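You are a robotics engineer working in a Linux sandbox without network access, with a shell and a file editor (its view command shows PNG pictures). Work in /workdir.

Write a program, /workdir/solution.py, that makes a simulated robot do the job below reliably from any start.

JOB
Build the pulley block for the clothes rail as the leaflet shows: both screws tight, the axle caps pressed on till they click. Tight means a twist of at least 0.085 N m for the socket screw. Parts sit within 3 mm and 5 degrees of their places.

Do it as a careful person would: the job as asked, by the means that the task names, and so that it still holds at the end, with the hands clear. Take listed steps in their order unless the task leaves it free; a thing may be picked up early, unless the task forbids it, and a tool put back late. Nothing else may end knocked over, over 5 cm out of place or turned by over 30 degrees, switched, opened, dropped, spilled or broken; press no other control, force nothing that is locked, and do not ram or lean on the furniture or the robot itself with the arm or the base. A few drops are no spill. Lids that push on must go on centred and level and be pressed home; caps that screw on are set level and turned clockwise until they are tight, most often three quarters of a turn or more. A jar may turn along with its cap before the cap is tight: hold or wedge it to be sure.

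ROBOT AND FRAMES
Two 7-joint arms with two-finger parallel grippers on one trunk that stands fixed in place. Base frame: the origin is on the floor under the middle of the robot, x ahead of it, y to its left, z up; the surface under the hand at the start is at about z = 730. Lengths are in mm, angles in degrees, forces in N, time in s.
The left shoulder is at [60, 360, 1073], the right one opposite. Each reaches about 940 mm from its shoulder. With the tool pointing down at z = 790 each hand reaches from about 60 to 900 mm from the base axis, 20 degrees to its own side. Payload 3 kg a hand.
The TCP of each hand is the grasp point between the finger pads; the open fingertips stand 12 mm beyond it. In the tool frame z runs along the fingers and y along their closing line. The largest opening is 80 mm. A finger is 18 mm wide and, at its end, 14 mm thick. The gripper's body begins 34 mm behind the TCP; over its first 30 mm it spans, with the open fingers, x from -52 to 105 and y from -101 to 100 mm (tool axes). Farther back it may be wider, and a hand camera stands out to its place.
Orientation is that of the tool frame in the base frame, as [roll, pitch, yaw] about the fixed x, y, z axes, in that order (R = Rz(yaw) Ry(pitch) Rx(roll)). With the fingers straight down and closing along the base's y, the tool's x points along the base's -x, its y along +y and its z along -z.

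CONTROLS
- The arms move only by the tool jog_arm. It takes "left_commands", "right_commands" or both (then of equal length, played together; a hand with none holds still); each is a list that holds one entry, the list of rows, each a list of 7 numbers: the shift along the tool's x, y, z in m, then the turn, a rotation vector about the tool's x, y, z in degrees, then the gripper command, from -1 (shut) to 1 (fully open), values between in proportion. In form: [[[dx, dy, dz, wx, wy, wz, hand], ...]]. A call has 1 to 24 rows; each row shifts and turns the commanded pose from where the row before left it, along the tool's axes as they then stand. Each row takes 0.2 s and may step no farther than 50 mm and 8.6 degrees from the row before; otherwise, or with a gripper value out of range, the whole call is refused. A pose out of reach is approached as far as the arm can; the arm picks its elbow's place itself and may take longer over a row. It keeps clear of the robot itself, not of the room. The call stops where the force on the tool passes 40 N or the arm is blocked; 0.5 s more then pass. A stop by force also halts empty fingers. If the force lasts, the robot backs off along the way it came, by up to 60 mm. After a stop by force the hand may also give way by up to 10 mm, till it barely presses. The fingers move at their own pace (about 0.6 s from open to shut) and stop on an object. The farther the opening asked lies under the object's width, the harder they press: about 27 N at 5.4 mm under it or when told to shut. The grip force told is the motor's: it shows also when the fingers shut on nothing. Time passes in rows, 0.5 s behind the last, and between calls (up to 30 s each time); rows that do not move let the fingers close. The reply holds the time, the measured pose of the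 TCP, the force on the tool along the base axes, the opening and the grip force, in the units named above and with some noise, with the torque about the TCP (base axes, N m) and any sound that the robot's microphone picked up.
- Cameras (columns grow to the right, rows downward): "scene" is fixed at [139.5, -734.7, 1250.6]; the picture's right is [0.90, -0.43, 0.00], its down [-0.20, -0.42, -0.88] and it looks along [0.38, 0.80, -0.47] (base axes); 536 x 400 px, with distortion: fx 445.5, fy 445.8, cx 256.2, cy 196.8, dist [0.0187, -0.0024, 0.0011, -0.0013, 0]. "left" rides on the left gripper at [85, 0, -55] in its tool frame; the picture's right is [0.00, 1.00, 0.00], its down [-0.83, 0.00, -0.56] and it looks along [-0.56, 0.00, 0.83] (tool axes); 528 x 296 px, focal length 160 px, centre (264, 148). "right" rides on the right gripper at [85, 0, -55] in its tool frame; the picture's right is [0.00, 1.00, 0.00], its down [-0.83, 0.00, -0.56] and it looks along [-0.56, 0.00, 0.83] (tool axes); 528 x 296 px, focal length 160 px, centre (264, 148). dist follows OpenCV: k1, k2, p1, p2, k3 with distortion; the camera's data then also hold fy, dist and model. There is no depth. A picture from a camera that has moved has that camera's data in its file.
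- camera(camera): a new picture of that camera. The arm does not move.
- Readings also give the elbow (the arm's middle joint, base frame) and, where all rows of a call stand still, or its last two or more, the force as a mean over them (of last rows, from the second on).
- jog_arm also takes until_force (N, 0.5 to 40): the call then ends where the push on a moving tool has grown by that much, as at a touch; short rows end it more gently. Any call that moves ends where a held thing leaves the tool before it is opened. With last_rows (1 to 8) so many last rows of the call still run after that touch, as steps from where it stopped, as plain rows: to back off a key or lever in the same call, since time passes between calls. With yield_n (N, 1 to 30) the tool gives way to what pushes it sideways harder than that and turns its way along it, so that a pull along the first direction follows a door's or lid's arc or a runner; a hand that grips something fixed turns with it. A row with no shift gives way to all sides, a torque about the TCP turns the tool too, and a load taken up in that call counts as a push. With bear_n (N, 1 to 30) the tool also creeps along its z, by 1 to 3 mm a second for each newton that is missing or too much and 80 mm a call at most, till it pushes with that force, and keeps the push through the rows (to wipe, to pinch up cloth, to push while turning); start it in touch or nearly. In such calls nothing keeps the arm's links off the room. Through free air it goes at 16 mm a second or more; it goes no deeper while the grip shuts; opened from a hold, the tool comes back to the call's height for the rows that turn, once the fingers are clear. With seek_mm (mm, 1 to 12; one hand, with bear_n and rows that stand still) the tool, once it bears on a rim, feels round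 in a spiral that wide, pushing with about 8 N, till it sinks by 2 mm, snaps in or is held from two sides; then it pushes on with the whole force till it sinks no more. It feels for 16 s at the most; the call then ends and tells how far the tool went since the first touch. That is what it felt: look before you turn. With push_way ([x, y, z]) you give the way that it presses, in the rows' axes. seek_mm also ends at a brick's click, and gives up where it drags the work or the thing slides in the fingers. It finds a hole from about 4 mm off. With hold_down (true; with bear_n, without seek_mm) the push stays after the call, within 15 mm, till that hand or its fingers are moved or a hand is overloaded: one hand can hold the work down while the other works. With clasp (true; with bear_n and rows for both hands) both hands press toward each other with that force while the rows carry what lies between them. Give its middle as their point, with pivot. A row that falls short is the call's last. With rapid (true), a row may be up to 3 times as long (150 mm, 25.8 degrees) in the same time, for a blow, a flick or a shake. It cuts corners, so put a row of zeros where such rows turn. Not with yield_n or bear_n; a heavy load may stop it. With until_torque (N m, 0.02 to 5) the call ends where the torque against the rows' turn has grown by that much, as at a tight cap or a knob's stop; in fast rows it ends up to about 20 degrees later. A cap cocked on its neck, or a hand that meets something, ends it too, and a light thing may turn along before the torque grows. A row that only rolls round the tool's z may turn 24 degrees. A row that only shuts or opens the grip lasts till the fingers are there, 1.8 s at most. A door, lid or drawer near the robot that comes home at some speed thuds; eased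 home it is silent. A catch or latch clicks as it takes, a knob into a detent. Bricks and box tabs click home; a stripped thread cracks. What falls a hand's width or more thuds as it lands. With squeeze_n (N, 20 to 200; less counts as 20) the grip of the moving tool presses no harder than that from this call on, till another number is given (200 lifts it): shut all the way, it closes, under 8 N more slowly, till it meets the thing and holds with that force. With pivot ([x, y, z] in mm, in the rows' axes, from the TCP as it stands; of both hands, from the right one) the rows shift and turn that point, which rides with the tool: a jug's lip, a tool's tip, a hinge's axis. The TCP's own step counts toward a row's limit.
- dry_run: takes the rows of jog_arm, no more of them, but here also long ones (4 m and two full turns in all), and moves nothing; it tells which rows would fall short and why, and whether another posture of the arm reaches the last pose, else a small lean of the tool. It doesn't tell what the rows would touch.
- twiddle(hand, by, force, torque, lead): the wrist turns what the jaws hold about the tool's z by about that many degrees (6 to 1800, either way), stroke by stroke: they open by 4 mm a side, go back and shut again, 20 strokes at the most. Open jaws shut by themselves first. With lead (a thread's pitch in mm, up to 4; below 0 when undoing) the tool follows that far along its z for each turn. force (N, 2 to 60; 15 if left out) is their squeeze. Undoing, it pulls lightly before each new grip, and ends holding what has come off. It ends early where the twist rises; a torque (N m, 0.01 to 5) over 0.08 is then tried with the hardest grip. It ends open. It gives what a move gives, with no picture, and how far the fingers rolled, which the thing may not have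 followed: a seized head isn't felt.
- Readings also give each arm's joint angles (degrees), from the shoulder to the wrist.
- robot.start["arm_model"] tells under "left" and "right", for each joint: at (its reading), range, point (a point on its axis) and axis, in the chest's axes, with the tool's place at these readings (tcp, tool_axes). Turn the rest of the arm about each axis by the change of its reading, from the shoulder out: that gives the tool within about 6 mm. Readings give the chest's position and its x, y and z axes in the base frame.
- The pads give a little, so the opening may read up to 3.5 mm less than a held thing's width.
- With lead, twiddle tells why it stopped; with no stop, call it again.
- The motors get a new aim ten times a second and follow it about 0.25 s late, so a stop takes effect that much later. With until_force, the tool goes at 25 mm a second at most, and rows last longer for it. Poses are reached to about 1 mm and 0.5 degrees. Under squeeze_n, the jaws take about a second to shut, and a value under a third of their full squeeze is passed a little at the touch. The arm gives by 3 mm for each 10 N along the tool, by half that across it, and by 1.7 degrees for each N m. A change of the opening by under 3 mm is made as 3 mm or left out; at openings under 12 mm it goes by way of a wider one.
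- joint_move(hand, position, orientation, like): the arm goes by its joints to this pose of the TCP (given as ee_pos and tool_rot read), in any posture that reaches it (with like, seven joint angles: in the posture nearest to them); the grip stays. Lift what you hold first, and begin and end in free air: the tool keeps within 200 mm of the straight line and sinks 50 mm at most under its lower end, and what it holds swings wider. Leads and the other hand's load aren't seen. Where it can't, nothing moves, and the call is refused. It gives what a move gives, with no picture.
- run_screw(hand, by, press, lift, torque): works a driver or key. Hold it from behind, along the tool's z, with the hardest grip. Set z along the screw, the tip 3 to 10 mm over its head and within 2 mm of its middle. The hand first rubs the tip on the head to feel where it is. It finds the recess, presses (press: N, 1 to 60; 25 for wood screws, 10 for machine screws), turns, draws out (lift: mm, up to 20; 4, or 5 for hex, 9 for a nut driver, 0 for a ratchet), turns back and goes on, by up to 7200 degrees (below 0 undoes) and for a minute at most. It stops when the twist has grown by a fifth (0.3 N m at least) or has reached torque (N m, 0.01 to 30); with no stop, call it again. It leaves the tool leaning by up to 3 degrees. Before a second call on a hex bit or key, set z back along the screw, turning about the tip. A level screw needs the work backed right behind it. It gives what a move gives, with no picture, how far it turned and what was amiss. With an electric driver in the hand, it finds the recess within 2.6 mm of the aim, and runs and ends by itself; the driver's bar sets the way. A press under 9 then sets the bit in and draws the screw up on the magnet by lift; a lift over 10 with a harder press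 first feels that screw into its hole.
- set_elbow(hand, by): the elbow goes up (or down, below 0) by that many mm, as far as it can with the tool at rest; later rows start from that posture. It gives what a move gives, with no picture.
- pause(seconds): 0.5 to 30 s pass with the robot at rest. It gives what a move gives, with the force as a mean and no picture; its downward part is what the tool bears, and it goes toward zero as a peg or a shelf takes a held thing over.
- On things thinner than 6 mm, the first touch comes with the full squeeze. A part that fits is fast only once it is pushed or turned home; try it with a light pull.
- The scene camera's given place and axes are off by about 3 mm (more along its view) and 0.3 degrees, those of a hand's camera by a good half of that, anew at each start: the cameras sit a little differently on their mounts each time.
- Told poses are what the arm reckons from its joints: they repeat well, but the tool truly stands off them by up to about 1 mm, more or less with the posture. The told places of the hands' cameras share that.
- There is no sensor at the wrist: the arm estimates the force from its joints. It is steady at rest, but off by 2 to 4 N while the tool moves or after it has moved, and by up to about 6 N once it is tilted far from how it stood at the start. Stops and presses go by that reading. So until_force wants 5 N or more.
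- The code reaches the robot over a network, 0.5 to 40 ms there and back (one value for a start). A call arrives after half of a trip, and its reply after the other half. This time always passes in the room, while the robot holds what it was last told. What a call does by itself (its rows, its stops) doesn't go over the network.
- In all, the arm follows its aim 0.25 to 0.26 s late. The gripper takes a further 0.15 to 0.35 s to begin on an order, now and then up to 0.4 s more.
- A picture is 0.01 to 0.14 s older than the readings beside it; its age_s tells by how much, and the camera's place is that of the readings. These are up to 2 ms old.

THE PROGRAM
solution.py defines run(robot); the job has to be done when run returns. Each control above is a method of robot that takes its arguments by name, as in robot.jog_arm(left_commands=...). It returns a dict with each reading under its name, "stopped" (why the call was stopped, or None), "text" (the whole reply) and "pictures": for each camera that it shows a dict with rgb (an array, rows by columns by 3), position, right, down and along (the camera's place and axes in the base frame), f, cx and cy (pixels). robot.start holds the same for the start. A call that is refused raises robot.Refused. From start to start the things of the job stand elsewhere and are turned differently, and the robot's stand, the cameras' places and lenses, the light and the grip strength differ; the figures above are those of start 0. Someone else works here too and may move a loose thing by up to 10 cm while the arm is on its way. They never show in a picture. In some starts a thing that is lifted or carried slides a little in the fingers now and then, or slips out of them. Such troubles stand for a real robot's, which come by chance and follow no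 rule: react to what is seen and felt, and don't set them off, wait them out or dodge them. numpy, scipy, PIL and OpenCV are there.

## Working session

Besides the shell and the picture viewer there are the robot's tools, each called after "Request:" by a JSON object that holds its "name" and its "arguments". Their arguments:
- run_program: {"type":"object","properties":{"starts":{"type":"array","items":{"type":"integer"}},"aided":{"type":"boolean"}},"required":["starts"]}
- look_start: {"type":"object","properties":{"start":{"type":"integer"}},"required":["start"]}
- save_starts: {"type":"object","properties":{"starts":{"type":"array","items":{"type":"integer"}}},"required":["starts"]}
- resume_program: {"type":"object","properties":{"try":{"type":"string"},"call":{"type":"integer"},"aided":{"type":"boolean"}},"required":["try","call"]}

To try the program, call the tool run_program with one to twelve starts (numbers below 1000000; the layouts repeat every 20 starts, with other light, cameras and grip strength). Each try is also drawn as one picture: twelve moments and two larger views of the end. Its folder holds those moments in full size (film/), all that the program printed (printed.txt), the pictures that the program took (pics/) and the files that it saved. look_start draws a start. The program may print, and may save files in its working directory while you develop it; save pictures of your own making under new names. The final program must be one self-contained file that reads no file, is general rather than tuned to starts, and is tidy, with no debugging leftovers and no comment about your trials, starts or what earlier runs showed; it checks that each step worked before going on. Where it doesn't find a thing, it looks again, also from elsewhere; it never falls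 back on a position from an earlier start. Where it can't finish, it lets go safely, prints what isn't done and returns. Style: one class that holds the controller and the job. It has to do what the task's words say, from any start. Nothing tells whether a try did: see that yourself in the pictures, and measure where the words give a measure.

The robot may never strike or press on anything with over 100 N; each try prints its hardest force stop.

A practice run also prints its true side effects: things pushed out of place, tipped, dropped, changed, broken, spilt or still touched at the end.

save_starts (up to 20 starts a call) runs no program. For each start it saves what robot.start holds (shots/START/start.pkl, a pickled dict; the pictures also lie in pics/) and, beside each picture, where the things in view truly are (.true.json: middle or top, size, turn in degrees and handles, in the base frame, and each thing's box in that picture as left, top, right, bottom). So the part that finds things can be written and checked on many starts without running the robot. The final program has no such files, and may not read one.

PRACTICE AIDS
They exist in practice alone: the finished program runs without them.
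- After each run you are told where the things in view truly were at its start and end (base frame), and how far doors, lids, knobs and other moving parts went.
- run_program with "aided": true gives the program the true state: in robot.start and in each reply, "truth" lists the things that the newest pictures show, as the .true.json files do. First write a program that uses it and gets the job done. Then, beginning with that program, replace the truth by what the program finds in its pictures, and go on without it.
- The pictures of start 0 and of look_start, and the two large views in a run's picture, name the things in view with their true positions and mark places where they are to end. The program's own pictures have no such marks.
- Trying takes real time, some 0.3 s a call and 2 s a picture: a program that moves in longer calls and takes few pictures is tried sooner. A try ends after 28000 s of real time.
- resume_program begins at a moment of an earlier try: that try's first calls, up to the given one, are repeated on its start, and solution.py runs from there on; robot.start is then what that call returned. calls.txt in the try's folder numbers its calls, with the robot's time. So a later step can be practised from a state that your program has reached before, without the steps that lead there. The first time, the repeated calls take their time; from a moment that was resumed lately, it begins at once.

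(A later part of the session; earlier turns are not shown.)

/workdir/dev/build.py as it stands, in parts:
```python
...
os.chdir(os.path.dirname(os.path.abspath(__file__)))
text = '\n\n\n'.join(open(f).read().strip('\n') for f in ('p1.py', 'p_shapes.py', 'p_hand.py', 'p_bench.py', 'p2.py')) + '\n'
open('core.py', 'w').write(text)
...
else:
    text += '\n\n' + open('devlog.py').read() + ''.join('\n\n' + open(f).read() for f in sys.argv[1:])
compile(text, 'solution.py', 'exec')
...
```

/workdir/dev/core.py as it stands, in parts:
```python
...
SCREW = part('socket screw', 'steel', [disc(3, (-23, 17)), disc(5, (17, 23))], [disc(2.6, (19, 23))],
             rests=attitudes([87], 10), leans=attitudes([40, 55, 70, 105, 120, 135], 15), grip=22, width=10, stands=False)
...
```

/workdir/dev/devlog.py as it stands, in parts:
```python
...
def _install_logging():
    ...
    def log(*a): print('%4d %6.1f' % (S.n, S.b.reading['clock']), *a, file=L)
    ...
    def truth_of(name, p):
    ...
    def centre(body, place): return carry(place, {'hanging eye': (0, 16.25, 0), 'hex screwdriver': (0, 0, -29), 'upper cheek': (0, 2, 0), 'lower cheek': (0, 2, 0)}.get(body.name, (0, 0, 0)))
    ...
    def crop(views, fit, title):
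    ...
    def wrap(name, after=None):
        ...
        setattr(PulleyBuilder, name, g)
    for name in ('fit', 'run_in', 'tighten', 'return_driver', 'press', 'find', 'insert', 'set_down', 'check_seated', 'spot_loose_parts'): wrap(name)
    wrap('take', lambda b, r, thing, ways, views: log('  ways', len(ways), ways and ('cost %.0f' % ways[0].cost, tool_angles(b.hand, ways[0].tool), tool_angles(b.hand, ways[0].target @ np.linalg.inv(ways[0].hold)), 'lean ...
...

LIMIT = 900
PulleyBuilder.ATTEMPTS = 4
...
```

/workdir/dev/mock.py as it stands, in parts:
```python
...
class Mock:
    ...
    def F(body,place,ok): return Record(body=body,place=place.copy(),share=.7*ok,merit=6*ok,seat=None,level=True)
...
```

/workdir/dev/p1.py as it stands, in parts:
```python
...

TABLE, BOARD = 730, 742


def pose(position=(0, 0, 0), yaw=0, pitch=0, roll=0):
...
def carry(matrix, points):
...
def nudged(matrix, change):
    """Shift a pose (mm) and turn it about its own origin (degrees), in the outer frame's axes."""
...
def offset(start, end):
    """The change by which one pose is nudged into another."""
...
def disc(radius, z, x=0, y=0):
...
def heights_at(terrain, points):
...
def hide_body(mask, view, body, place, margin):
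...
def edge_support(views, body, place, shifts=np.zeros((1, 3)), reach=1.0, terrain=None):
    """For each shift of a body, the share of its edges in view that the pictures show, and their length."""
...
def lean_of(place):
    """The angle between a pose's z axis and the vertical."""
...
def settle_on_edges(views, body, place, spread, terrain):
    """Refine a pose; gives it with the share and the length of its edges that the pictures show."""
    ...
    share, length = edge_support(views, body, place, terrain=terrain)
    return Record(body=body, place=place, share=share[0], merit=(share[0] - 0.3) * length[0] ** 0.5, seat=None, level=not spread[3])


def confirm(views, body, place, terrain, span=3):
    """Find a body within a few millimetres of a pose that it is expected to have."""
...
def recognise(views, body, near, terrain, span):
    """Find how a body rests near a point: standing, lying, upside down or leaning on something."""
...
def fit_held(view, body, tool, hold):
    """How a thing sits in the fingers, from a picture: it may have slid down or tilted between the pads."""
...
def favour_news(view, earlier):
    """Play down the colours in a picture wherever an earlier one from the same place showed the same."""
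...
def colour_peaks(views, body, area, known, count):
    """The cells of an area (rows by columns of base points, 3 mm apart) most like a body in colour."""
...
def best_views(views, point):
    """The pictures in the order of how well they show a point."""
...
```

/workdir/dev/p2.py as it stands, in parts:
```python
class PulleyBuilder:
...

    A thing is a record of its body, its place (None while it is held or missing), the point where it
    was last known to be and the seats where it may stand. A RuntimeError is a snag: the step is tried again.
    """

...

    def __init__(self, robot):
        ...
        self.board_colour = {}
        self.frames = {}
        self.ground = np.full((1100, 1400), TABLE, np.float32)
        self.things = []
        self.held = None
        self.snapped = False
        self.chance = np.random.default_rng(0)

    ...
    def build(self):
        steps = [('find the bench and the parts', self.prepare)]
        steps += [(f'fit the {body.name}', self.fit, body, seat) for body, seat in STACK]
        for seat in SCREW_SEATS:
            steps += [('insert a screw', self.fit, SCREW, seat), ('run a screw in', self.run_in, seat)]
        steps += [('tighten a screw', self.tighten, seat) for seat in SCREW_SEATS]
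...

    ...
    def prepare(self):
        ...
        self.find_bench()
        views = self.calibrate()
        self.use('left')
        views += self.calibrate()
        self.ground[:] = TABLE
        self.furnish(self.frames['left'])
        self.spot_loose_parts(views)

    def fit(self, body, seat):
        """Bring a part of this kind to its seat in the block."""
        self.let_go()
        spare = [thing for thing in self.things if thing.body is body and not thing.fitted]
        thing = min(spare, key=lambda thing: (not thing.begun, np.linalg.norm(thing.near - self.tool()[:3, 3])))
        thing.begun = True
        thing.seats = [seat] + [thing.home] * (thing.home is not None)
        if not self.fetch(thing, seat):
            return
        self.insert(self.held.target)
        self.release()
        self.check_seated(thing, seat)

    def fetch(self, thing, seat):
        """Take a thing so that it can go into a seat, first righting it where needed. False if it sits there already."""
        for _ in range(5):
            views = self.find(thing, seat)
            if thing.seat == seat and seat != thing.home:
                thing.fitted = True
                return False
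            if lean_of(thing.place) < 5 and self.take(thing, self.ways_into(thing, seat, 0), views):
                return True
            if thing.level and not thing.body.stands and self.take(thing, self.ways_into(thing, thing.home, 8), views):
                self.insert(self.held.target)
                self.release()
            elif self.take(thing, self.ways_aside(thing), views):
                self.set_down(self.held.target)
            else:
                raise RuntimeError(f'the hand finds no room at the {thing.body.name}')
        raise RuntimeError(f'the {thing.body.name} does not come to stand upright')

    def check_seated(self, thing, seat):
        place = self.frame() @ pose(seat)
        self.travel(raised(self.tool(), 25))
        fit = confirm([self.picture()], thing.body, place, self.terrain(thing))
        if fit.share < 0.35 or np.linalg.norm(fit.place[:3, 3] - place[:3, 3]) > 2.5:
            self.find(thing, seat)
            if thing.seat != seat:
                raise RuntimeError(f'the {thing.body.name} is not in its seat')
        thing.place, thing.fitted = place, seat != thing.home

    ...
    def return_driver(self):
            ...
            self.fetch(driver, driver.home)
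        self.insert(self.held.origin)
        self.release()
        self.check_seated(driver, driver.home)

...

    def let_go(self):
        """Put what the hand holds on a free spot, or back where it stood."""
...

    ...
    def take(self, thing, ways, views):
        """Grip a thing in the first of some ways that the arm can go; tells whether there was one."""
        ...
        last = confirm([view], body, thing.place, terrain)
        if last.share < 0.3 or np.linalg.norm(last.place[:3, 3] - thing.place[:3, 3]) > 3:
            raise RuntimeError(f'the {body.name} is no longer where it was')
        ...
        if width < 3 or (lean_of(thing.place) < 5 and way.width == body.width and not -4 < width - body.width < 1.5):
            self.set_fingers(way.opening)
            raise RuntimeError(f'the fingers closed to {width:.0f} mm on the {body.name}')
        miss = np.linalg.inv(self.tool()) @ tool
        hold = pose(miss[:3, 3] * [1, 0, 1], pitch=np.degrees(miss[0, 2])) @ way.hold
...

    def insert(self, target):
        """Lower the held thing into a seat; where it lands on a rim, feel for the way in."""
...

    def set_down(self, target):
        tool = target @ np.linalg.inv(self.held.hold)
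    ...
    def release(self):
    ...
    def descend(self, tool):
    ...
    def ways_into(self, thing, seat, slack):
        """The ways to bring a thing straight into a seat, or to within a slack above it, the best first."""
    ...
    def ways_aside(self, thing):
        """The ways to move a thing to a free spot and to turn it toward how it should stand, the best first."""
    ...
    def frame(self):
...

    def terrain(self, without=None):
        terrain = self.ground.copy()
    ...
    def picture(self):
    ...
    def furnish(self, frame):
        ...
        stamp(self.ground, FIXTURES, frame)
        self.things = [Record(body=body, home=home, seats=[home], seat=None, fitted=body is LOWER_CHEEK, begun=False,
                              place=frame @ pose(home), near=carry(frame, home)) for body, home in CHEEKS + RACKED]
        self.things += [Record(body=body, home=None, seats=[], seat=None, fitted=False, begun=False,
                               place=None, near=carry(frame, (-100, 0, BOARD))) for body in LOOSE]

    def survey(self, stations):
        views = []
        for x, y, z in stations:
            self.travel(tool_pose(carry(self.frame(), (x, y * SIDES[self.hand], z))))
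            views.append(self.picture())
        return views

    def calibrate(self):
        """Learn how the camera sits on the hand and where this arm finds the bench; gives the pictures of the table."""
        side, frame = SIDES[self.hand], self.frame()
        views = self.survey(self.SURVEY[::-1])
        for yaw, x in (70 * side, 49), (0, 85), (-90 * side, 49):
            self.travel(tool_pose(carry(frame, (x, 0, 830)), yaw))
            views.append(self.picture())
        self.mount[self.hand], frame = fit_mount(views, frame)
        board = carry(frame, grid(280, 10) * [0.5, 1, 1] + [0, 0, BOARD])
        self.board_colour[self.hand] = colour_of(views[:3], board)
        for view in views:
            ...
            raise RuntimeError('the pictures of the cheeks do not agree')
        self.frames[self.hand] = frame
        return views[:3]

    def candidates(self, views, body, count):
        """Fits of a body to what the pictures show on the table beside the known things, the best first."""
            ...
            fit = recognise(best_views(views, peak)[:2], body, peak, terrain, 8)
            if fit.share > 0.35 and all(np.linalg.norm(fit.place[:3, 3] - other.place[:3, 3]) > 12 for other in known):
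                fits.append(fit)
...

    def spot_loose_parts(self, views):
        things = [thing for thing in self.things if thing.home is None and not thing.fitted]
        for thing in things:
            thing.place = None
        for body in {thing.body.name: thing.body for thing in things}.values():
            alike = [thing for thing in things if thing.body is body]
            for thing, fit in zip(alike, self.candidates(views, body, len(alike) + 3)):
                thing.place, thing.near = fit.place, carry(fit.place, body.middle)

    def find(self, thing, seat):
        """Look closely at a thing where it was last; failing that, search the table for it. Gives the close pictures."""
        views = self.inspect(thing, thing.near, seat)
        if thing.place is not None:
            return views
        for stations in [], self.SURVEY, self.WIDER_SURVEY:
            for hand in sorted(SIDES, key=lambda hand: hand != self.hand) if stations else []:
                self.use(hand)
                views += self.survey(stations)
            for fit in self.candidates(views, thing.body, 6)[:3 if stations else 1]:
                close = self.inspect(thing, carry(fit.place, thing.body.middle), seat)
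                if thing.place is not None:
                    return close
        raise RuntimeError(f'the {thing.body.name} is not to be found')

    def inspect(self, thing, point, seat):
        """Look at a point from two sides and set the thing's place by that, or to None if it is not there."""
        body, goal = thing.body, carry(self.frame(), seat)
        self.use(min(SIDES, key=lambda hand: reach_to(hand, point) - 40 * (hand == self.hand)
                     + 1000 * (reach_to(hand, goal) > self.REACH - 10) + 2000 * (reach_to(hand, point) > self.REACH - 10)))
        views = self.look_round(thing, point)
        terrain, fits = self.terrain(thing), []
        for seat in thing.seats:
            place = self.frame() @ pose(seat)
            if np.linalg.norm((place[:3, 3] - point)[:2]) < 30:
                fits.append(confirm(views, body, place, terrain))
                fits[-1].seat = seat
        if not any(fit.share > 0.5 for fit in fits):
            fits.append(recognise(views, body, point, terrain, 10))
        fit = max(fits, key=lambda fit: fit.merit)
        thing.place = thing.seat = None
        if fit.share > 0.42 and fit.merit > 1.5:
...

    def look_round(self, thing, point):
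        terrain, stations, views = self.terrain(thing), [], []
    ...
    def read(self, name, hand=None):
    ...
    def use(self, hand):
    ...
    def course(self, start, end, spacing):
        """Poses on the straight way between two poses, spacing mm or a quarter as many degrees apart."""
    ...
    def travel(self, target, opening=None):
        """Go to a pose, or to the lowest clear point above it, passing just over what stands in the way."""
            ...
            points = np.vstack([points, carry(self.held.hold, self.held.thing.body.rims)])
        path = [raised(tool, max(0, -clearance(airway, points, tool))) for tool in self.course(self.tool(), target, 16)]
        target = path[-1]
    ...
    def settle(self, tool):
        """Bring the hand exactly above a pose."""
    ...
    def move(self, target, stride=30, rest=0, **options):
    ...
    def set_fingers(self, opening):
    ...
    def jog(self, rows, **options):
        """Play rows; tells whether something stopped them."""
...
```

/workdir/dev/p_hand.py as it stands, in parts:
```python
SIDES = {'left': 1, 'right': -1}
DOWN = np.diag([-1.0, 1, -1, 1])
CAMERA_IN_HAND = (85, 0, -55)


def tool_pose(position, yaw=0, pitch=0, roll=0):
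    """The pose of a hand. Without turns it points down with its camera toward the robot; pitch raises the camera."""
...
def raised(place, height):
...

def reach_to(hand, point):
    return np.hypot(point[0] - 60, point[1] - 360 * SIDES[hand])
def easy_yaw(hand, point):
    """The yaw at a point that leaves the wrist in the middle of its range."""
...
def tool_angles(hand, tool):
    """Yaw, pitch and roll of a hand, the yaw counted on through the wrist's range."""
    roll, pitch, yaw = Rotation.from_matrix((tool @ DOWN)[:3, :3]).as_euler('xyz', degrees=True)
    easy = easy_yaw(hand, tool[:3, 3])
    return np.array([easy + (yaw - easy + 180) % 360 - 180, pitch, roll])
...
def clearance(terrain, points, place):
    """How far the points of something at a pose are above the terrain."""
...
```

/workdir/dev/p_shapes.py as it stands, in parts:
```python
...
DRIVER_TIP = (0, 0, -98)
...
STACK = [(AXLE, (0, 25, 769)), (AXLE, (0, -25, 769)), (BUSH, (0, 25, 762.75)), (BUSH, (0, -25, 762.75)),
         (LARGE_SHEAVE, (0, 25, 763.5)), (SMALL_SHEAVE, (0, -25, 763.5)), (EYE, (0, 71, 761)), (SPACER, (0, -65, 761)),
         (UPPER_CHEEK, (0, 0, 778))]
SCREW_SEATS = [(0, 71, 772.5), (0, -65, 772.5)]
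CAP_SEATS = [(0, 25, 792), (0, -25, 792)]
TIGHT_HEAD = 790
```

```bash
cd /workdir/dev; python3 - <<'E'
s=open('p2.py').read()
def cut(a,b,new):
    global s
    i=s.index(a); j=s.index(b,i); s=s[:i]+new+s[j:]

s=s.replace('''    A thing is a record of its body, its place (None while it is held or missing), the point where it
    was last known to be and the seats where it may stand. A RuntimeError is a snag: the step is tried again.
''','''    A thing is a record of its body, its place (None while it is held or missing), the point where it was last
    known to be, its home in a rack and its goal in the block. A RuntimeError is a snag: the step is tried again.
''')
s=s.replace('''        self.frames = {}
''','''        self.frames = {}
        self.first_views = {}
''',1)
s=s.replace('''        self.things = []
        self.held = None
''','''        self.things = []
        self.false_finds = []
        self.held = None
''',1)
s=s.replace('''        steps += [(f'fit the {body.name}', self.fit, body, seat) for body, seat in STACK]
''','''        steps += [(f'fit the {body.name}', self.fit, body, seat) for body, seat in STACK]
        steps += [('fit the upper cheek', self.cover)]
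''')
cut('    def fit(self, body, seat):','    def let_go(self):','''    def fit(self, body, seat):
        """Bring a part of this kind to its seat in the block."""
        self.let_go()
        spare = [thing for thing in self.things if thing.body is body and thing.goal in (None, seat)]
        thing = min(spare, key=lambda thing: (thing.goal is None, np.linalg.norm(thing.near - self.tool()[:3, 3])))
        thing.goal = seat
        if self.fetch(thing, seat):
            self.insert(self.held.target)
            self.check_seated(thing, seat)

    def cover(self):
        """Put the upper cheek on; after a snag, first make sure of the two parts that it rests on."""
        self.let_go()
        cheek = self.thing(UPPER_CHEEK)
        if self.attempt and cheek.place is not None and np.linalg.norm((cheek.near - self.frame()[:3, 3])[:2]) > 80:
            for body, seat in STACK[-2:]:
                self.fit(body, seat)
        self.fit(UPPER_CHEEK, COVER_SEAT)

    def fetch(self, thing, seat):
        """Take a thing so that it can go into a seat, first righting it where needed. False if it sits there already."""
        for _ in range(5):
            views = self.find(thing)
            if thing.seat == seat == thing.goal:
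                return False
            if lean_of(thing.place) < 5 and self.take(thing, self.ways_into(thing, seat, 0), views):
                return True
            if thing.level and not thing.body.stands and self.take(thing, self.ways_into(thing, thing.home, 8), views):
                self.insert(self.held.target)
            elif self.take(thing, self.ways_aside(thing), views):
                self.set_down(self.held.target)
            else:
                raise RuntimeError(f'the hand finds no room at the {thing.body.name}')
        raise RuntimeError(f'the {thing.body.name} does not come to stand upright')

    def check_seated(self, thing, seat):
        place = self.frame() @ pose(seat)
        self.travel(raised(self.tool(), 25))
        fit = confirm([self.picture()], thing.body, place, self.terrain(thing))
        if fit.share < 0.45 or np.linalg.norm(fit.place[:3, 3] - place[:3, 3]) > 1.5:
            self.find(thing)
            if thing.seat != seat:
                raise RuntimeError(f'the {thing.body.name} is not in its seat')
        thing.place, thing.seat = place, seat

    def run_in(self, seat):
        """Turn a screw in with the fingertips, in strokes of two thirds of a turn, and feel that its head is down."""
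        head = carry(self.frame(), [*seat[:2], TIGHT_HEAD])
        start = tool_pose(head + [0, 0, 8], easy_yaw(self.hand, head) + 120)
        self.travel(start, 20)
        self.descend(start)
        turn = np.array([0, 0, 24 / 360, 0, 0, 24])
        stroke = [[0] * 7] + [[*turn, 0]] * 10 + [[0] * 6 + [20]] + [[*-turn, 20]] * 10
        for _ in range(10):
            if self.jog(stroke):
                raise RuntimeError('the hand was stopped in a stroke')
        self.move(raised(start, 11))
        self.set_fingers(0)
        self.move(start, stride=2, until_force=6)
        if self.tool()[2, 3] > head[2] + FINGERTIP + 1.5:
            raise RuntimeError('the head is not down yet')

    def tighten(self, seat):
        """Set the driver into a screw and turn till the twist is well over what is asked."""
        driver = self.thing(DRIVER)
        if not self.held:
            self.fetch(driver, driver.home)
        head = carry(self.frame(), [*seat[:2], TIGHT_HEAD])
        heading = (tool_pose(head, easy_yaw(self.hand, head) + 70) @ self.held.hold)[:2, 0]
        target = self.sight(pose(head - DRIVER_TIP, np.degrees(np.arctan2(*heading[::-1]))), 20)
        hold = self.held.hold
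        start, stroke = nudged(target, hop(self.attempt)) @ np.linalg.inv(hold), hold @ pose(yaw=-12) @ np.linalg.inv(hold)
        self.move(raised(start, 8))
        self.move(raised(start @ stroke, 8), rest=3)
        idle, width, twists = self.read('moment')[2], self.read('width'), [0]
        self.settle(start @ stroke)
        self.move(raised(start @ stroke, -5), stride=2, until_force=6)
        for count in range(16):
            self.move(self.tool() @ stroke, rest=3, bear_n=8)
            twists.append(self.read('moment')[2] - idle)
            depth = head[2] - carry(self.tool() @ hold, DRIVER_TIP)[2]
            if depth > 1.5 and (np.mean(twists[-2:]) > 0.28 or self.read('width') > width + 0.7):
                self.move(self.tool() @ hold @ pose(yaw=6) @ np.linalg.inv(hold), rest=1)
                return
            if depth > 5.5 or (count > 6 and depth < 1.5):
                raise RuntimeError('the driver missed the socket')
        raise RuntimeError('the screw is not tight yet')

    def return_driver(self):
        driver = self.thing(DRIVER)
        driver.goal = driver.home
        if self.held or self.fetch(driver, driver.home):
            self.insert(self.held.origin)
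            self.check_seated(driver, driver.home)

    def press(self, seat):
        """Press a cap home with the shut fingers, slowly, till it clicks."""
        top = carry(self.frame(), seat) + [0, 0, 6.5]
        touch = tool_pose(top + [0, 0, FINGERTIP], tool_angles(self.hand, self.tool())[0])
        self.travel(touch, 0)
        self.settle(touch)
        self.move(raised(touch, 2), stride=3, until_force=6)
        self.move(raised(touch, -12), stride=0.7, until_force=32 if self.attempt else 26)
        if not self.snapped and (self.attempt == 0 or self.tool()[2, 3] > touch[2, 3] - 0.5):
            raise RuntimeError('the cap did not click')
        self.snapped = False

''')
s=s.replace('''                self.insert(self.held.origin)
                self.release()
            else:''','''                self.insert(self.held.origin)
            else:''')
s=s.replace("if last.share < 0.3 or np","if last.share < min(0.3, 0.6 * thing.share) or np")
s=s.replace('''            self.set_fingers(way.opening)
            raise''','''            self.set_fingers(way.opening)
            self.false_finds += [thing.near] * int(thing.share < CERTAIN)
            raise''')
cut('    def insert(self, target):','    def set_down(self, target):','''    def sight(self, target, height=0):
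        """Look at the held thing above a target: corrects its hold, and gives the target as the cheek under it lies."""
        held, host = self.held, self.thing(UPPER_CHEEK if self.thing(UPPER_CHEEK).seat == COVER_SEAT else LOWER_CHEEK)
        self.travel(raised(target, height) @ np.linalg.inv(held.hold))
        view = self.picture()
        held.hold = fit_held(view, held.thing.body, self.tool(), held.hold)
        if held.thing.body is UPPER_CHEEK or np.linalg.norm((target - host.place)[:2, 3]) > 80:
            return target
        hide_body(view.clear, view, held.thing.body, self.tool() @ held.hold, 1)
        fit = settle_on_edges([view], host.body, host.place, [1, 1, 0, 0, 0, 1.5], self.terrain(host))
        return fit.place @ np.linalg.inv(host.place) @ target if fit.share > 0.3 else target

    def insert(self, target):
        """Put the held thing into a seat and let go of it."""
        gap = self.push_in(self.sight(target)) if self.held.thing.body.stands else self.feed(target)
        if gap:
            raise RuntimeError(f'the {self.held.thing.body.name} stays {gap:.0f} mm above its seat')
        self.release()

    def push_in(self, target):
        """Push the held thing down, feeling for the way in where it lands on a rim; gives the height that is left."""
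        for force, feel in (6, False), (9, False), (9, True):
            if feel:
                self.jog([[0] * 7] * 3, bear_n=10, seek_mm=3, push_way=(-self.tool()[2, :3]).tolist())
                target = nudged(target, offset(target, self.tool() @ self.held.hold) * [1, 1, 0, 0, 0, 0])
            gap = self.lower(target, force)
            if gap < 1.8:
                return 0
        return gap

    def feed(self, target):
        """Peck a rod into its hole, as a steady push would shift it in the fingers; gives the height that is left."""
        depth, gaps = -clearance(self.terrain(), self.held.thing.body.rims, target), []
        for count in range(16):
            if count % 4 == 0:
                if gaps:
                    self.held.hold = np.linalg.inv(self.tool()) @ raised(self.tool() @ self.held.hold, depth - min(gaps[-4:]))
                mouth = self.sight(target)
            gaps.append(self.lower(nudged(mouth, hop(count)), 6))
            if gaps[-1] < max(depth - 6, depth / 3):
                break
            self.move(raised(self.tool(), 2.5))
        else:
            return depth
        floor = nudged(target, np.clip(offset(target, mouth), -0.4, 0.4))
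        for count in range(14):
            if gaps[-1] < depth / 3:
                return 0
            self.move(raised(self.tool(), 2.5))
            gaps.append(self.lower(nudged(floor, hop(count)), 6))
        return gaps[-1]

    def lower(self, target, force):
        """Let the held thing down toward a pose till it meets something; gives the height that is left."""
        tool = target @ np.linalg.inv(self.held.hold)
        self.settle(tool)
        self.move(raised(tool, -2), stride=3, until_force=force)
        return self.tool()[2, 3] - tool[2, 3]

''')
s=s.replace('''        self.things = [Record(body=body, home=home, seats=[home], seat=None, fitted=body is LOWER_CHEEK, begun=False,
                              place=frame @ pose(home), near=carry(frame, home)) for body, home in CHEEKS + RACKED]
        self.things += [Record(body=body, home=None, seats=[], seat=None, fitted=False, begun=False,
                               place=None, near=carry(frame, (-100, 0, BOARD))) for body in LOOSE]
''','''        self.things = [Record(body=body, home=home, goal=None, seat=home, place=frame @ pose(home), near=carry(frame, home))
                       for body, home in CHEEKS + RACKED]
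        self.things += [Record(body=body, home=None, goal=None, seat=None, place=None, near=carry(frame, (-100, 0, BOARD)))
                        for body in LOOSE]
''')
s=s.replace('''    def terrain(self, without=None):''','''    def thing(self, body):
        return next(thing for thing in self.things if thing.body is body)

    def terrain(self, without=None):''')
cut('    def survey(self, stations):','    def calibrate(self):','''    def survey(self, stations):
        views = []
        for x, y, z in stations:
            self.travel(tool_pose(carry(self.frame(), (x, y * SIDES[self.hand], z))))
            views.append(self.picture())
        return views

    def survey_again(self):
        """Take the first pictures of the table anew, with stress on what has changed since."""
        views = []
        for earlier in self.first_views[self.hand]:
            self.travel(earlier.tool)
            views.append(self.picture())
            favour_news(views[-1], earlier)
        return views

''')
s=s.replace('''        self.frames[self.hand] = frame
        return views[:3]
''','''        self.frames[self.hand], self.first_views[self.hand] = frame, views[:3]
''')
s=s.replace('''        views = self.calibrate()
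        self.use('left')
        views += self.calibrate()
''','''        self.calibrate()
        self.use('left')
        self.calibrate()
''')
s=s.replace("self.spot_loose_parts(views)","self.spot_loose_parts(self.first_views['right'] + self.first_views['left'])")
s=s.replace('''finds the bench; gives the pictures of the table."""''','''finds the bench; keeps the pictures of the table."""''')
s=s.replace('''    def candidates(self, views, body, count):''','''    def candidates(self, views, body, count, least):''')
s=s.replace("if fit.share > 0.35 and all(","if fit.share > least and all(")
cut('    def spot_loose_parts','    def look_round','''    def spot_loose_parts(self, views):
        for body in {body.name: body for body in LOOSE}.values():
            alike = [thing for thing in self.things if thing.body is body]
            for thing, fit in zip(alike, self.candidates(views, body, len(alike) + 3, 0.35)):
                thing.place, thing.near = fit.place, carry(fit.place, body.middle)

    def leads(self, thing, views):
        """The points where a missing thing may be, from ever wider looks; None where a round of them ends."""
        yield thing.near
        yield from [carry(fit.place, thing.body.middle) for fit in self.candidates(views, thing.body, 6, 0.3)[:1]]
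        for survey in self.survey_again, lambda: self.survey(self.WIDER_SURVEY):
            views = []
            for hand in sorted(SIDES, key=lambda hand: hand != self.hand):
                self.use(hand)
                views += survey()
            yield from [carry(fit.place, thing.body.middle) for fit in self.candidates(views, thing.body, 6, 0.15)[:4]]
            yield None

    def find(self, thing):
        """Look closely at a thing where it was last; failing that, search the table for it. Gives the close pictures."""
        thing.place = thing.seat = None
        seen, doubtful = [], []
        for point in self.leads(thing, seen):
            if point is not None:
                views, fit = self.inspect(thing, point)
                seen += views
                if fit.share > CERTAIN and fit.merit > 1.5:
                    break
                if fit.share > 0.25 and all(np.linalg.norm(fit.place[:3, 3] - spot) > 15 for spot in self.false_finds):
                    doubtful.append(fit)
            elif doubtful:
                views, fit = self.inspect(thing, carry(max(doubtful, key=lambda fit: fit.share).place, thing.body.middle))
                if fit.share > 0.25:
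                    break
        else:
            raise RuntimeError(f'the {thing.body.name} is not to be found')
        thing.place, thing.near = fit.place, carry(fit.place, thing.body.middle)
        thing.seat, thing.level, thing.share = fit.seat, fit.level, fit.share
        return views

    def inspect(self, thing, point):
        """Look at a point from two sides; gives the pictures and the best fit of a thing there."""
        body, goal = thing.body, carry(self.frame(), thing.goal or thing.home)
        self.use(min(SIDES, key=lambda hand: reach_to(hand, point) - 40 * (hand == self.hand)
                     + 1000 * (reach_to(hand, goal) > self.REACH - 10) + 2000 * (reach_to(hand, point) > self.REACH - 10)))
        views, terrain, fits = self.look_round(thing, point), self.terrain(), []
        for seat, play in (thing.goal, 2), (thing.home, 3.5):
            place = self.frame() @ pose(seat or (0, 0, 0))
            if seat and np.linalg.norm((place[:3, 3] - point)[:2]) < 30:
                fits.append(confirm(views, body, place, terrain))
                if np.linalg.norm((fits[-1].place - place)[:3, 3]) < play:
                    fits[-1].seat = seat
                    fits[-1].merit += 1
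        if not any(fit.seat and fit.share > 0.5 for fit in fits):
            fits.append(recognise(views, body, point, terrain, 10))
        return views, max(fits, key=lambda fit: fit.merit)

''')
s=s.replace("self.course(self.tool(), target, 16)]","self.course(self.tool(), target, 12 if self.held else 16)]")
open('p2.py','w').write(s)

s=open('p_shapes.py').read()
s=s.replace(''', (SPACER, (0, -65, 761)),
         (UPPER_CHEEK, (0, 0, 778))]
''',''', (SPACER, (0, -65, 761))]
COVER_SEAT = (0, 0, 778)
''')
open('p_shapes.py','w').write(s)
s=open('p_hand.py').read()
s=s.replace("CAMERA_IN_HAND = (85, 0, -55)\n","CAMERA_IN_HAND = (85, 0, -55)\nFINGERTIP = 12\n")
s=s.replace('''def reach_to(''','''def hop(count):
    """A small step aside for a repeated try; the steps fill a growing disc."""
    return 0.65 * count ** 0.5 * np.array([np.cos(2.4 * count), np.sin(2.4 * count), 0, 0, 0, 0])


def reach_to(''')
open('p_hand.py','w').write(s)
s=open('p1.py').read()
s=s.replace("TABLE, BOARD = 730, 742\n","TABLE, BOARD = 730, 742\nCERTAIN = 0.42  # the share of a body's edges that the pictures must show to leave no doubt\n")
open('p1.py','w').write(s)
s=open('devlog.py').read()
s=s.replace("'check_seated', 'spot_loose_parts'): wrap(name)","""'check_seated', 'spot_loose_parts', 'cover', 'survey_again'): wrap(name)
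    def wrap_held():
        f = fit_held
        def g(view, body, tool, hold):
            H = f(view, body, tool, hold); P = tool @ H; tip = [0, 0, body.solids[:, 5].min()]; sh = edge_support([view], body, P)[0][0]
            log('    sight', body.name, 'tip', (carry(P, tip) - carry(tool @ hold, tip)), 'lean %.1f share %.2f' % (lean_of(P), sh), truth_of(body.name, centre(body, P)))
            crop([view], Record(body=body, place=P, share=sh), 'held'); return H
        globals()['fit_held'] = g
    wrap_held()
    wrap('sight', lambda b, r, target, *a: log('    host', offset(target, r)[[0, 1, 5]]))""")
s=s.replace("LIMIT = 900","LIMIT = 1500")
open('devlog.py','w').write(s)
E
grep -n "fitted\|begun\|\.seats" p2.py mock.py; python3 build.py; cat mock.py | head -80; cat ../layouts.txt | head -40
```

```text
1305 lines
"""Crude kinematic stand-in to exercise the job logic."""
import core,sys
from t_plan import *
class Mock:
    Refused=ValueError
    def __init__(s,L,slip=0,seed=0):
        w=world(L); s.F=w.frame(); s.ground=w.ground; s.obj=[Record(body=t.body,place=t.place.copy()) for t in w.things]
        s.T={h:tool_pose((480,250*SIDES[h],1000)) for h in SIDES}; s.w={h:80 for h in SIDES}; s.held=None; s.t=0; s.tw=0; s.rng=np.random.default_rng(seed); s.slip=slip; s.pics=0
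        s.start=s.read(None)
    def read(s,stop,text=''):
        r=dict(stopped=stop,text=text,clock=s.t)
        for h in SIDES: r.update({h+'_ee_pos':s.T[h][:3,3],h+'_tool_rot':Rotation.from_matrix(s.T[h][:3,:3]).as_euler('xyz',degrees=True),h+'_width':s.w[h],h+'_moment':[0,0,s.tw]})
        return r
    def dry_run(s,**k): return dict(text='every row is in reach')
    def ter(s,o):
        t=s.ground.copy()
        for p in s.obj:
            if p is not o: stamp(t,p.body,p.place)
        return t
    def seat(s,o):
        for b,p in STACK+RACKED+[(SCREW,q) for q in SCREW_SEATS]+[(CAP,q) for q in CAP_SEATS]:
            q=carry(s.F,p)
            if b is o.body and np.linalg.norm((q-o.place[:3,3])[:2])<2 and (lean_of(o.place)<5 or b.two_ended and lean_of(o.place)>175): return q
    def rest(s,o,rand=False):
        q=None if rand else s.seat(o)
        if q is not None: o.place=pose(q,np.degrees(np.arctan2(o.place[1,0],o.place[0,0]))); return
        if rand: a=o.body.rests[s.rng.integers(len(o.body.rests))]; o.place=nudged(a,[*(o.place[:3,3]+s.rng.normal(0,12,3)),0,0,0])
        else:
            z=o.place[:3,2]; l=min({round(lean_of(a)) for a in o.body.rests},key=lambda l:abs(l-lean_of(o.place)))
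            o.place=pose(o.place[:3,3],np.degrees(np.arctan2(z[1],z[0]) if l%180 else np.arctan2(-o.place[0,1],o.place[1,1])),l)
        o.place=raised(o.place,-clearance(s.ter(o),o.body.rims,o.place))
    def jog_arm(s,until_force=None,bear_n=None,seek_mm=None,**k):
        (key,(rows,)),=k.items(); h=key.split('_')[0]; assert 1<=len(rows)<=24; s.t+=.5; text=''
        for r in rows:
            r=np.array(r); s.t+=.2; pure=not r[3:5].any()
            assert np.linalg.norm(r[:3])<=.05 and np.linalg.norm(r[3:6])<=(24.001 if pure else 8.6) and -1<=r[6]<=1,r
            s.T[h]=s.T[h]@nudged(np.eye(4),[*r[:3]*1000,*r[3:6]]); op=(r[6]+1)*40; T=s.T[h]
            if s.held:
                o=s.held; o.place=T@o.hold; q=s.seat(o)
                if op>s.w[h]: s.held=None; s.w[h]=op; s.rest(o)
                elif until_force and q is not None and o.place[2,3]<q[2]: s.T[h]=raised(T,q[2]-o.place[2,3]); return s.read('force')
                elif not until_force and not bear_n and np.linalg.norm(r[:2])>.005 and s.rng.random()<s.slip:
                    s.held=None; s.w[h]=0; s.rest(o,True); print('   DROP',o.body.name,o.place[:3,3],round(lean_of(o.place))); return s.read('left')
                s.tw=s.tw+.02 if bear_n else 0
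            else:
                ys=np.arange(-s.w[h]/2,s.w[h]/2,.25); P=np.array([[x,y,z] for x in (-4,0,4) for z in range(-4,12) for y in ys]); new=op
                if op<s.w[h]:
                  for o in s.obj:
                    ins=distance(o.body,carry(np.linalg.inv(o.place)@T,P))<0
                    if ins.any():
                        new=np.ptp(P[ins,1]); 
                        if not (o.body is SCREW and T[2,3]<798.6 and s.seat(o) is not None and s.seat(o)[2]>770): s.held=o; o.hold=np.linalg.inv(T)@o.place
                s.w[h]=new
                if until_force and until_force>15: return s.read('force','heard: snap')
        return s.read(None)
def attach(m):
    def near(body,p,span):
        c=[o for o in m.obj if o.body is body and np.linalg.norm((carry(o.place,body.middle)-p)[:2])<span]
        return c[0] if c else None
    def F(body,place,ok): return Record(body=body,place=place.copy(),share=.7*ok,merit=6*ok,seat=None,level=True)
    def confirm(views,body,place,terrain,span=3):
        o=near(body,carry(place,body.middle),4); ok=o is not None and abs(lean_of(o.place)-lean_of(place))<6 and abs(o.place[2,3]-place[2,3])<7
        return F(body,nudged(place,[*(o.place-place)[:3,3],0,0,0]) if ok else place,ok)
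    def recognise(views,body,p,terrain,span):
        o=near(body,p,span*1.3); return F(body,o.place if o else pose(p),o is not None)
    core.confirm,core.recognise=confirm,recognise
    class B(PulleyBuilder):
        def picture(s): m.pics+=1
        def find_bench(s): s.frames={h:m.F for h in SIDES}; s.furnish(m.F)
        def calibrate(s): return s.survey(s.SURVEY)
        def candidates(s,views,body,count):
            return [F(body,o.place,1) for o in m.obj if o.body is body and all(t.place is None or np.linalg.norm(t.place[:3,3]-o.place[:3,3])>12 for t in s.things if t.body is body)]
    return B(m)
if __name__=='__main__':
    Ls=layouts(); slip=float(sys.argv[1])
    for k in map(int,sys.argv[2:]):
        m=Mock(Ls[k%20],slip,k); t=time.time(); print('==',k); attach(m).build(); print('   robot %.0fs pics %d cpu %.0f'%(m.t,m.pics,time.time()-t),flush=True)
--- 0 [487.0, 246.2, 980.1] [-180.0, 0.0, 180.0] [563.3, -173.2, 1080.0] [-180.0, 0.0, -180.0] [0.1, 0.0, 1072.9] [ 139.5 -734.7 1250.6] (400, 536, 3) 445.5 160.1 160.1 (296, 528, 3)
    axle [395.0, 165.0, 769.0] [10.0, 10.0, 46.0] -90.0 0
    axle [450.0, 165.0, 769.0] [10.0, 10.0, 46.0] -90.0 0
    axle cap [306.0, -115.0, 748.0] [19.0, 19.0, 13.0] -177.0 0
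    axle cap [483.0, -209.0, 748.0] [19.0, 19.0, 13.0] 33.0 0
    flanged bush [277.0, 128.0, 751.0] [24.0, 24.0, 18.0] 54.0 0
    flanged bush [376.0, -12.0, 751.0] [24.0, 24.0, 18.0] 100.0 0
    hanging eye [471.0, 339.0, 741.0] [63.0, 30.0, 22.0] -49.0 0
    hex screwdriver [540.0, -255.0, 815.0] [28.0, 28.0, 138.0] -90.0 0
    large sheave [606.0, 285.0, 749.0] [50.0, 50.0, 15.0] -171.0 0
    lower cheek [475.0, 1.0, 748.0] [178.0, 52.0, 12.0] -90.0 0
    pulley board [445.0, 0.0, 760.0] [580.0, 370.0, 60.0] -90.0 0
    small sheave [585.0, 192.0, 749.0] [40.0, 40.0, 15.0] 137.0 0
    socket screw [445.0, -165.0, 769.0] [10.0, 10.0, 46.0] -90.0 0
    socket screw [495.0, -165.0, 769.0] [10.0, 10.0, 46.0] -90.0 0
    spacer [364.0, -314.0, 741.0] [20.0, 20.0, 22.0] 142.0 0
    upper cheek [573.0, 1.0, 758.0] [178.0, 52.0, 12.0] -90.0 0
--- 1 [551.8, 233.1, 1073.1] [-180.0, 0.0, -179.9] [512.8, -217.3, 991.6] [-180.0, -0.1, 180.0] [-0.1, -0.0, 1073.2] [  195.4 -1156.5  1198. ] (400, 536, 3) 550.1 160.1 160.1 (296, 528, 3)
    axle [395.0, 165.0, 769.0] [10.0, 10.0, 46.0] -90.0 0
    axle [450.0, 165.0, 769.0] [10.0, 10.0, 46.0] -90.0 0
    axle cap [381.0, -210.0, 748.0] [19.0, 19.0, 13.0] 69.0 0
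    axle cap [461.0, -346.0, 736.0] [19.0, 19.0, 13.0] -120.0 0
    flanged bush [376.0, 312.0, 739.0] [24.0, 24.0, 18.0] 107.0 0
    flanged bush [302.0, 29.0, 751.0] [24.0, 24.0, 18.0] -95.0 0
    hanging eye [303.0, 122.0, 753.0] [63.0, 30.0, 22.0] -144.0 0
    hex screwdriver [540.0, -255.0, 815.0] [28.0, 28.0, 138.0] -90.0 0
    large sheave [607.0, 289.0, 749.0] [50.0, 50.0, 15.0] -106.0 0
    lower cheek [475.0, 1.0, 748.0] [178.0, 52.0, 12.0] -90.0 0
    pulley board [445.0, 0.0, 760.0] [580.0, 370.0, 60.0] -90.0 0
    small sheave [524.0, 324.0, 737.0] [40.0, 40.0, 15.0] -62.0 0
    socket screw [445.0, -165.0, 769.0] [10.0, 10.0, 46.0] -90.0 0
    socket screw [495.0, -165.0, 769.0] [10.0, 10.0, 46.0] -90.0 0
    spacer [305.0, -99.0, 753.0] [20.0, 20.0, 22.0] 123.0 0
    upper cheek [573.0, 1.0, 758.0] [178.0, 52.0, 12.0] -90.0 0
--- 2 [516.3, 90.0, 985.8] [180.0, 0.0, -179.9] [533.0, -258.8, 1023.7] [-180.0, 0.0, -180.0] [-0.1, -0.0, 1072.9] [ 105.3 -888.1 1172.6] (400, 536, 3) 511.8 160.1 160.1 (296, 528, 3)
    axle [395.0, 115.0, 769.0] [10.0, 10.0, 46.0] -90.0 0
    axle [450.0, 115.0, 769.0] [10.0, 10.0, 46.0] -90.0 0
    axle cap [379.0, -403.0, 736.0] [19.0, 19.0, 13.0] 23.0 0
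    axle cap [444.0, -391.0, 736.0] [19.0, 19.0, 13.0] -114.0 0
    flanged bush [274.0, 46.0, 751.0] [24.0, 24.0, 18.0] -74.0 0
```

```bash
cd /workdir/dev; python3 - <<'E'
s=open('p2.py').read()
def cut(a,b,new):
    global s
    i=s.index(a); j=s.index(b,i); s=s[:i]+new+s[j:]
s=s.replace("        self.false_finds = []\n","        self.guesses = []\n")
s=s.replace("            self.false_finds += [thing.near] * int(thing.share < CERTAIN)\n","")
cut('    def sight(self','    def lower(self','''    def sight(self, target, height=0):
        """Look at the held thing above a target: corrects its hold, and gives the target as the cheek under it lies."""
        held, host = self.held, self.thing(UPPER_CHEEK if self.thing(UPPER_CHEEK).seat == COVER_SEAT else LOWER_CHEEK)
        self.travel(raised(target, height) @ np.linalg.inv(held.hold))
        view, place = self.picture(), self.frame() @ pose(host.seat)
        held.hold = fit_held(view, held.thing.body, self.tool(), held.hold)
        if held.thing.body is UPPER_CHEEK or np.linalg.norm((target - place)[:2, 3]) > 80:
            return target
        hide_body(view.clear, view, held.thing.body, self.tool() @ held.hold, 1)
        fit = settle_on_edges([view], host.body, place, [1, 1, 0, 0, 0, 1.5], self.terrain(host))
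        return fit.place @ np.linalg.inv(place) @ target if fit.share > 0.3 else target

    def insert(self, target):
        """Put the held thing into a seat and let go of it."""
        body = self.held.thing.body
        if not (self.push_in(self.sight(target)) if body.stands else self.feed(target)):
            raise RuntimeError(f'the {body.name} does not go into its seat')
        self.release()

    def push_in(self, target):
        """Push the held thing down, feeling for the way in where it lands on a rim; tells whether it went in."""
        if self.lower(target, 6) < 1.8 or self.lower(target, 9) < 1.8:
            return True
        self.jog([[0] * 7] * 3, bear_n=10, seek_mm=3, push_way=(-self.tool()[2, :3]).tolist())
        return self.lower(nudged(target, offset(target, self.tool() @ self.held.hold) * [1, 1, 0, 0, 0, 0]), 9) < 1.8

    def feed(self, target):
        """Peck a rod into its hole, as a steady push would shift it in the fingers; tells whether it went in."""
        depth, gaps = -clearance(self.terrain(), self.held.thing.body.rims, target), []
        for count in range(16):
            if count % 4 == 0:
                if gaps:
                    self.held.hold = np.linalg.inv(self.tool()) @ raised(self.tool() @ self.held.hold, depth - min(gaps[-4:]))
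                mouth = self.sight(target)
            gaps.append(self.lower(nudged(mouth, hop(count)), 6))
            if gaps[-1] < max(depth - 6, depth / 3):
                break
            self.move(raised(self.tool(), 2.5))
        else:
            return False
        floor = nudged(target, np.clip(offset(target, mouth), -0.4, 0.4))
        for count in range(14):
            if gaps[-1] > depth / 3:
                self.move(raised(self.tool(), 2.5))
                gaps.append(self.lower(nudged(floor, hop(count)), 6))
        return gaps[-1] <= depth / 3

''')
cut('    def survey_again','    def calibrate','''    def search(self, wider):
        """Pictures of the table by both hands: the first ones anew, with stress on what has changed, or from wider round."""
        views = []
        for hand in sorted(SIDES, key=lambda hand: hand != self.hand):
            self.use(hand)
            if wider:
                views += self.survey(self.WIDER_SURVEY)
                continue
            for earlier in self.first_views[hand]:
                self.travel(earlier.tool)
                views.append(self.picture())
                favour_news(views[-1], earlier)
        return views

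''')
cut('    def candidates','    def look_round','''    def candidates(self, views, thing, count, least):
        """Fits of a thing to what the pictures show on the table beside the other things, the best first."""
        body, terrain, fits = thing.body, self.terrain(thing), []
        known = [other for other in self.things if other is not thing and other.place is not None]
        xs, ys = np.meshgrid(np.arange(-228, 260, 3.0), np.arange(-540, 541, 3.0), indexing='ij')
        area = carry(self.frame(), np.stack([xs, ys, 0 * xs], -1))
        area[..., 2] = cv2.erode(heights_at(terrain, area), np.ones((13, 13))) + 8
        for peak in colour_peaks(views, body, area, known, count):
            fit = recognise(best_views(views, peak)[:2], body, peak, terrain, 8)
            if fit.share > least and all(np.linalg.norm(fit.middle - other.near) > 12 for other in known):
                fits.append(fit)
        fits.sort(key=lambda fit: -fit.merit)
        return [fit for index, fit in enumerate(fits) if all(np.linalg.norm(fit.middle - other.middle) > 12 for other in fits[:index])]

    def spot_loose_parts(self, views):
        for body in {body.name: body for body in LOOSE}.values():
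            alike = [thing for thing in self.things if thing.body is body]
            for thing, fit in zip(alike, self.candidates(views, alike[0], len(alike) + 3, 0.35)):
                thing.place, thing.near = fit.place, fit.middle

    def find(self, thing):
        """Look closely at a thing where it was last; failing that, search the table for it. Gives the close pictures."""
        thing.seat = None
        fits = [self.inspect(thing, thing.near)]
        for scope, tries, least in ('near', 1, 0.3), ('table', 4, 0.15), ('wider', 4, 0.15):
            if not fits[-1].certain:
                views = fits[0].views if scope == 'near' else self.search(scope == 'wider')
                for lead in self.candidates(views, thing, 6, least)[:tries]:
                    if not fits[-1].certain:
                        fits.append(self.inspect(thing, lead.middle))
        fit = fits[-1]
        if not fit.certain:
            fit = max(fits, key=lambda fit: fit.share - 0.1 * sum(np.linalg.norm(fit.middle - guess) < 15 for guess in self.guesses))
            fit = self.inspect(thing, fit.middle)
            self.guesses.append(fit.middle)
        if fit.share < 0.25:
            raise RuntimeError(f'the {thing.body.name} is not to be found')
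        thing.place, thing.near, thing.seat, thing.level, thing.share = fit.place, fit.middle, fit.seat, fit.level, fit.share
        return fit.views

    def inspect(self, thing, point):
        """Look at a point from two sides; gives the best fit of a thing there, with the pictures."""
        body, goal = thing.body, carry(self.frame(), thing.goal or thing.home)
        self.use(min(SIDES, key=lambda hand: reach_to(hand, point) - 40 * (hand == self.hand)
                     + 1000 * (reach_to(hand, goal) > self.REACH - 10) + 2000 * (reach_to(hand, point) > self.REACH - 10)))
        views, terrain, fits = self.look_round(thing, point), self.terrain(thing), []
        for seat, play in (thing.goal, 2), (thing.home, 3.5):
            if seat and np.linalg.norm((carry(self.frame(), seat) - point)[:2]) < 30:
                fits.append(confirm(views, body, self.frame() @ pose(seat), terrain))
                if np.linalg.norm(fits[-1].place[:3, 3] - carry(self.frame(), seat)) < play:
                    fits[-1].seat = seat
                    fits[-1].merit += 1
        if not any(fit.seat and fit.share > 0.5 for fit in fits):
            fits.append(recognise(views, body, point, terrain, 10))
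        fit = max(fits, key=lambda fit: fit.merit)
        fit.views, fit.certain = views, fit.share > 0.42 and fit.merit > 1.5
        return fit

''')
open('p2.py','w').write(s)
s=open('p1.py').read()
s=s.replace("CERTAIN = 0.42  # the share of a body's edges that the pictures must show to leave no doubt\n","")
s=s.replace("    return Record(body=body, place=place, share=share[0], merit=(share[0] - 0.3) * length[0] ** 0.5, seat=None, level=not spread[3])",
"""    return Record(body=body, place=place, middle=carry(place, body.middle), share=share[0],
                  merit=(share[0] - 0.3) * length[0] ** 0.5, seat=None, level=not spread[3])""")
open('p1.py','w').write(s)
s=open('devlog.py').read()
s=s.replace("'survey_again'","'search'")
open('devlog.py','w').write(s)
s=open('mock.py').read()
s=s.replace("seek_mm=None,**k","seek_mm=None,push_way=None,**k")
s=s.replace("STACK+RACKED+","STACK+[(UPPER_CHEEK,COVER_SEAT)]+CHEEKS+RACKED+")
s=s.replace("return Record(body=body,place=place.copy(),share","return Record(body=body,place=place.copy(),middle=carry(place,body.middle),share")
s=s.replace("core.confirm,core.recognise=confirm,recognise","core.confirm,core.recognise=confirm,recognise; core.fit_held=lambda v,b,t,h:h; core.hide_body=lambda *a:0; core.favour_news=lambda *a:0; core.settle_on_edges=lambda v,b,p,*a:F(b,p,1)")
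s=s.replace("def picture(s): m.pics+=1","def picture(s): m.pics+=1; return Record(clear=0,tool=s.tool())")
s=s.replace("def calibrate(s): return s.survey(s.SURVEY)","def calibrate(s): s.first_views[s.hand]=s.survey(s.SURVEY)")
s=s.replace("def candidates(s,views,body,count):\n","def candidates(s,views,thing,count,least):\n            body=thing.body\n").replace("if t.body is body)]","if t.body is body and t is not thing)]")
s=s.replace("                if until_force and until_force>15:","                if until_force and new==0 and 797<T[2,3]<802 and s.seat(Record(body=SCREW,place=pose(T[:3,3]))) is not None: return s.read('force')\n                if until_force and until_force>15:")
open('mock.py','w').write(s)
E
python3 build.py; cat t_plan.py | head -20; python3 mock.py 0 0 4; python3 mock.py 0.03 1 2 3
```

```text
1290 lines
from rp import *
import re,sys,ast
def layouts():
    out={}
    for l in open('../layouts.txt'):
        if l.startswith('---'): k=int(l.split()[1]); out[k]=[]
        elif l.strip():
            m=re.match(r'\s*([a-z ]+) (\[.*?\]) (\[.*?\]) (\S+) (\S+)',l); out[k].append((m[1],np.array(ast.literal_eval(m[2])),float(m[4]),float(m[5])))
    return out
class R:
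    Refused=ValueError
    start={h+k:v for h in SIDES for k,v in (('_ee_pos',[400,300*SIDES[h],1000]),('_tool_rot',[180,0,180]),('_width',80))}
def world(L):
    b=PulleyBuilder(R()); b.attempt=0; c=[t for t in L if t[0]=='lower cheek'][0][1]; F=pose((c[0],c[1]-2,0)); b.frames={h:F for h in SIDES}; b.furnish(F)
    for n,c,yaw,tilt in L:
        th=next((t for t in b.things if t.body.name==n and t.place is None),None)
        if th:
            c=c.copy()
            if n=='hanging eye': c[:2]+=16.25*np.array([np.cos(np.radians(yaw)),np.sin(np.radians(yaw))])
            h=-th.body.solids[:,5].min()
== 0
The pulley block is built.
   robot 469s pics 78 cpu 14
== 4
The pulley block is built.
   robot 520s pics 81 cpu 15
== 1
   DROP axle [437.1  71.3 758.9] 90
Trying to fit the axle: the axle slipped from the fingers
   DROP small sheave [520.7 265.5 762. ] 90
Trying to fit the small sheave: the small sheave slipped from the fingers
   DROP small sheave [481.8   0.8 791. ] 90
Trying to fit the small sheave: the small sheave slipped from the fingers
   DROP small sheave [410.    8.6 762. ] 90
Trying to fit the small sheave: the small sheave slipped from the fingers
Trying to fit the small sheave: the hand finds no room at the small sheave
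Trying to fit the small sheave: the hand finds no room at the small sheave
Trying to fit the small sheave: the hand finds no room at the small sheave
Trying to fit the small sheave: the hand finds no room at the small sheave
Trying to fit the small sheave: the hand finds no room at the small sheave
Trying to fit the small sheave: the hand finds no room at the small sheave
Trying to fit the small sheave: the hand finds no room at the small sheave
Not done: fit the small sheave; fit the hanging eye; fit the spacer; fit the upper cheek; insert a screw; run a screw in; insert a screw; run a screw in; tighten a screw; tighten a screw; put the screwdriver back; set an axle cap on; press an axle cap home; set an axle cap on; press an axle cap home
   robot 275s pics 68 cpu 11
== 2
   DROP hanging eye [392.9 -77.6 757. ] 90
Trying to fit the hanging eye: the hanging eye slipped from the fingers
Trying to fit the hanging eye: the hand finds no room at the hanging eye
Trying to fit the hanging eye: the hand finds no room at the hanging eye
Trying to fit the hanging eye: the hand finds no room at the hanging eye
Trying to fit the hanging eye: the hand finds no room at the hanging eye
Trying to fit the hanging eye: the hand finds no room at the hanging eye
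Trying to fit the hanging eye: the hand finds no room at the hanging eye
Trying to fit the hanging eye: the hand finds no room at the hanging eye
Trying to fit the hanging eye: the hand finds no room at the hanging eye
Trying to fit the hanging eye: the hand finds no room at the hanging eye
Not done: fit the hanging eye; fit the spacer; fit the upper cheek; insert a screw; run a screw in; insert a screw; run a screw in; tighten a screw; tighten a screw; put the screwdriver back; set an axle cap on; press an axle cap home; set an axle cap on; press an axle cap home
   robot 238s pics 62 cpu 8
== 3
   DROP flanged bush [409.9 129.5 752. ] 104
Trying to fit the flanged bush: the flanged bush slipped from the fingers
   DROP socket screw [455.4 -61.2 746.1] 87
Trying to insert a screw: the socket screw slipped from the fingers
Trying to insert a screw: the hand finds no room at the socket screw
Trying to insert a screw: the hand finds no room at the socket screw
Trying to insert a screw: the hand finds no room at the socket screw
Trying to insert a screw: the hand finds no room at the socket screw
Trying to insert a screw: the hand finds no room at the socket screw
Trying to insert a screw: the hand finds no room at the socket screw
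Trying to insert a screw: the hand finds no room at the socket screw
Trying to insert a screw: the hand finds no room at the socket screw
Trying to insert a screw: the hand finds no room at the socket screw
Not done: insert a screw; run a screw in; tighten a screw; tighten a screw; put the screwdriver back; set an axle cap on; press an axle cap home; set an axle cap on; press an axle cap home
   robot 398s pics 83 cpu 15/workdir/dev/core.py:897: UserWarning: Gimbal lock detected. Setting third angle to zero since it is not possible to uniquely determine all angles.
  cost = self.strain(tool)
```

```bash
cd /workdir/dev; python3 - <<'E'
s=open('p_hand.py').read()
s=s.replace("""    roll, pitch, yaw = Rotation.from_matrix((tool @ DOWN)[:3, :3]).as_euler('xyz', degrees=True)
""","""    axes = tool @ DOWN
    yaw, pitch, roll = np.degrees(np.arctan2([axes[1, 0], -axes[2, 0], axes[2, 1]], [axes[0, 0], np.hypot(*axes[:2, 0]), axes[2, 2]]))
""")
open('p_hand.py','w').write(s)
E
python3 build.py; python3 mock.py 0 0
```

```text
1291 lines
== 0
The pulley block is built.
   robot 469s pics 78 cpu 11
```

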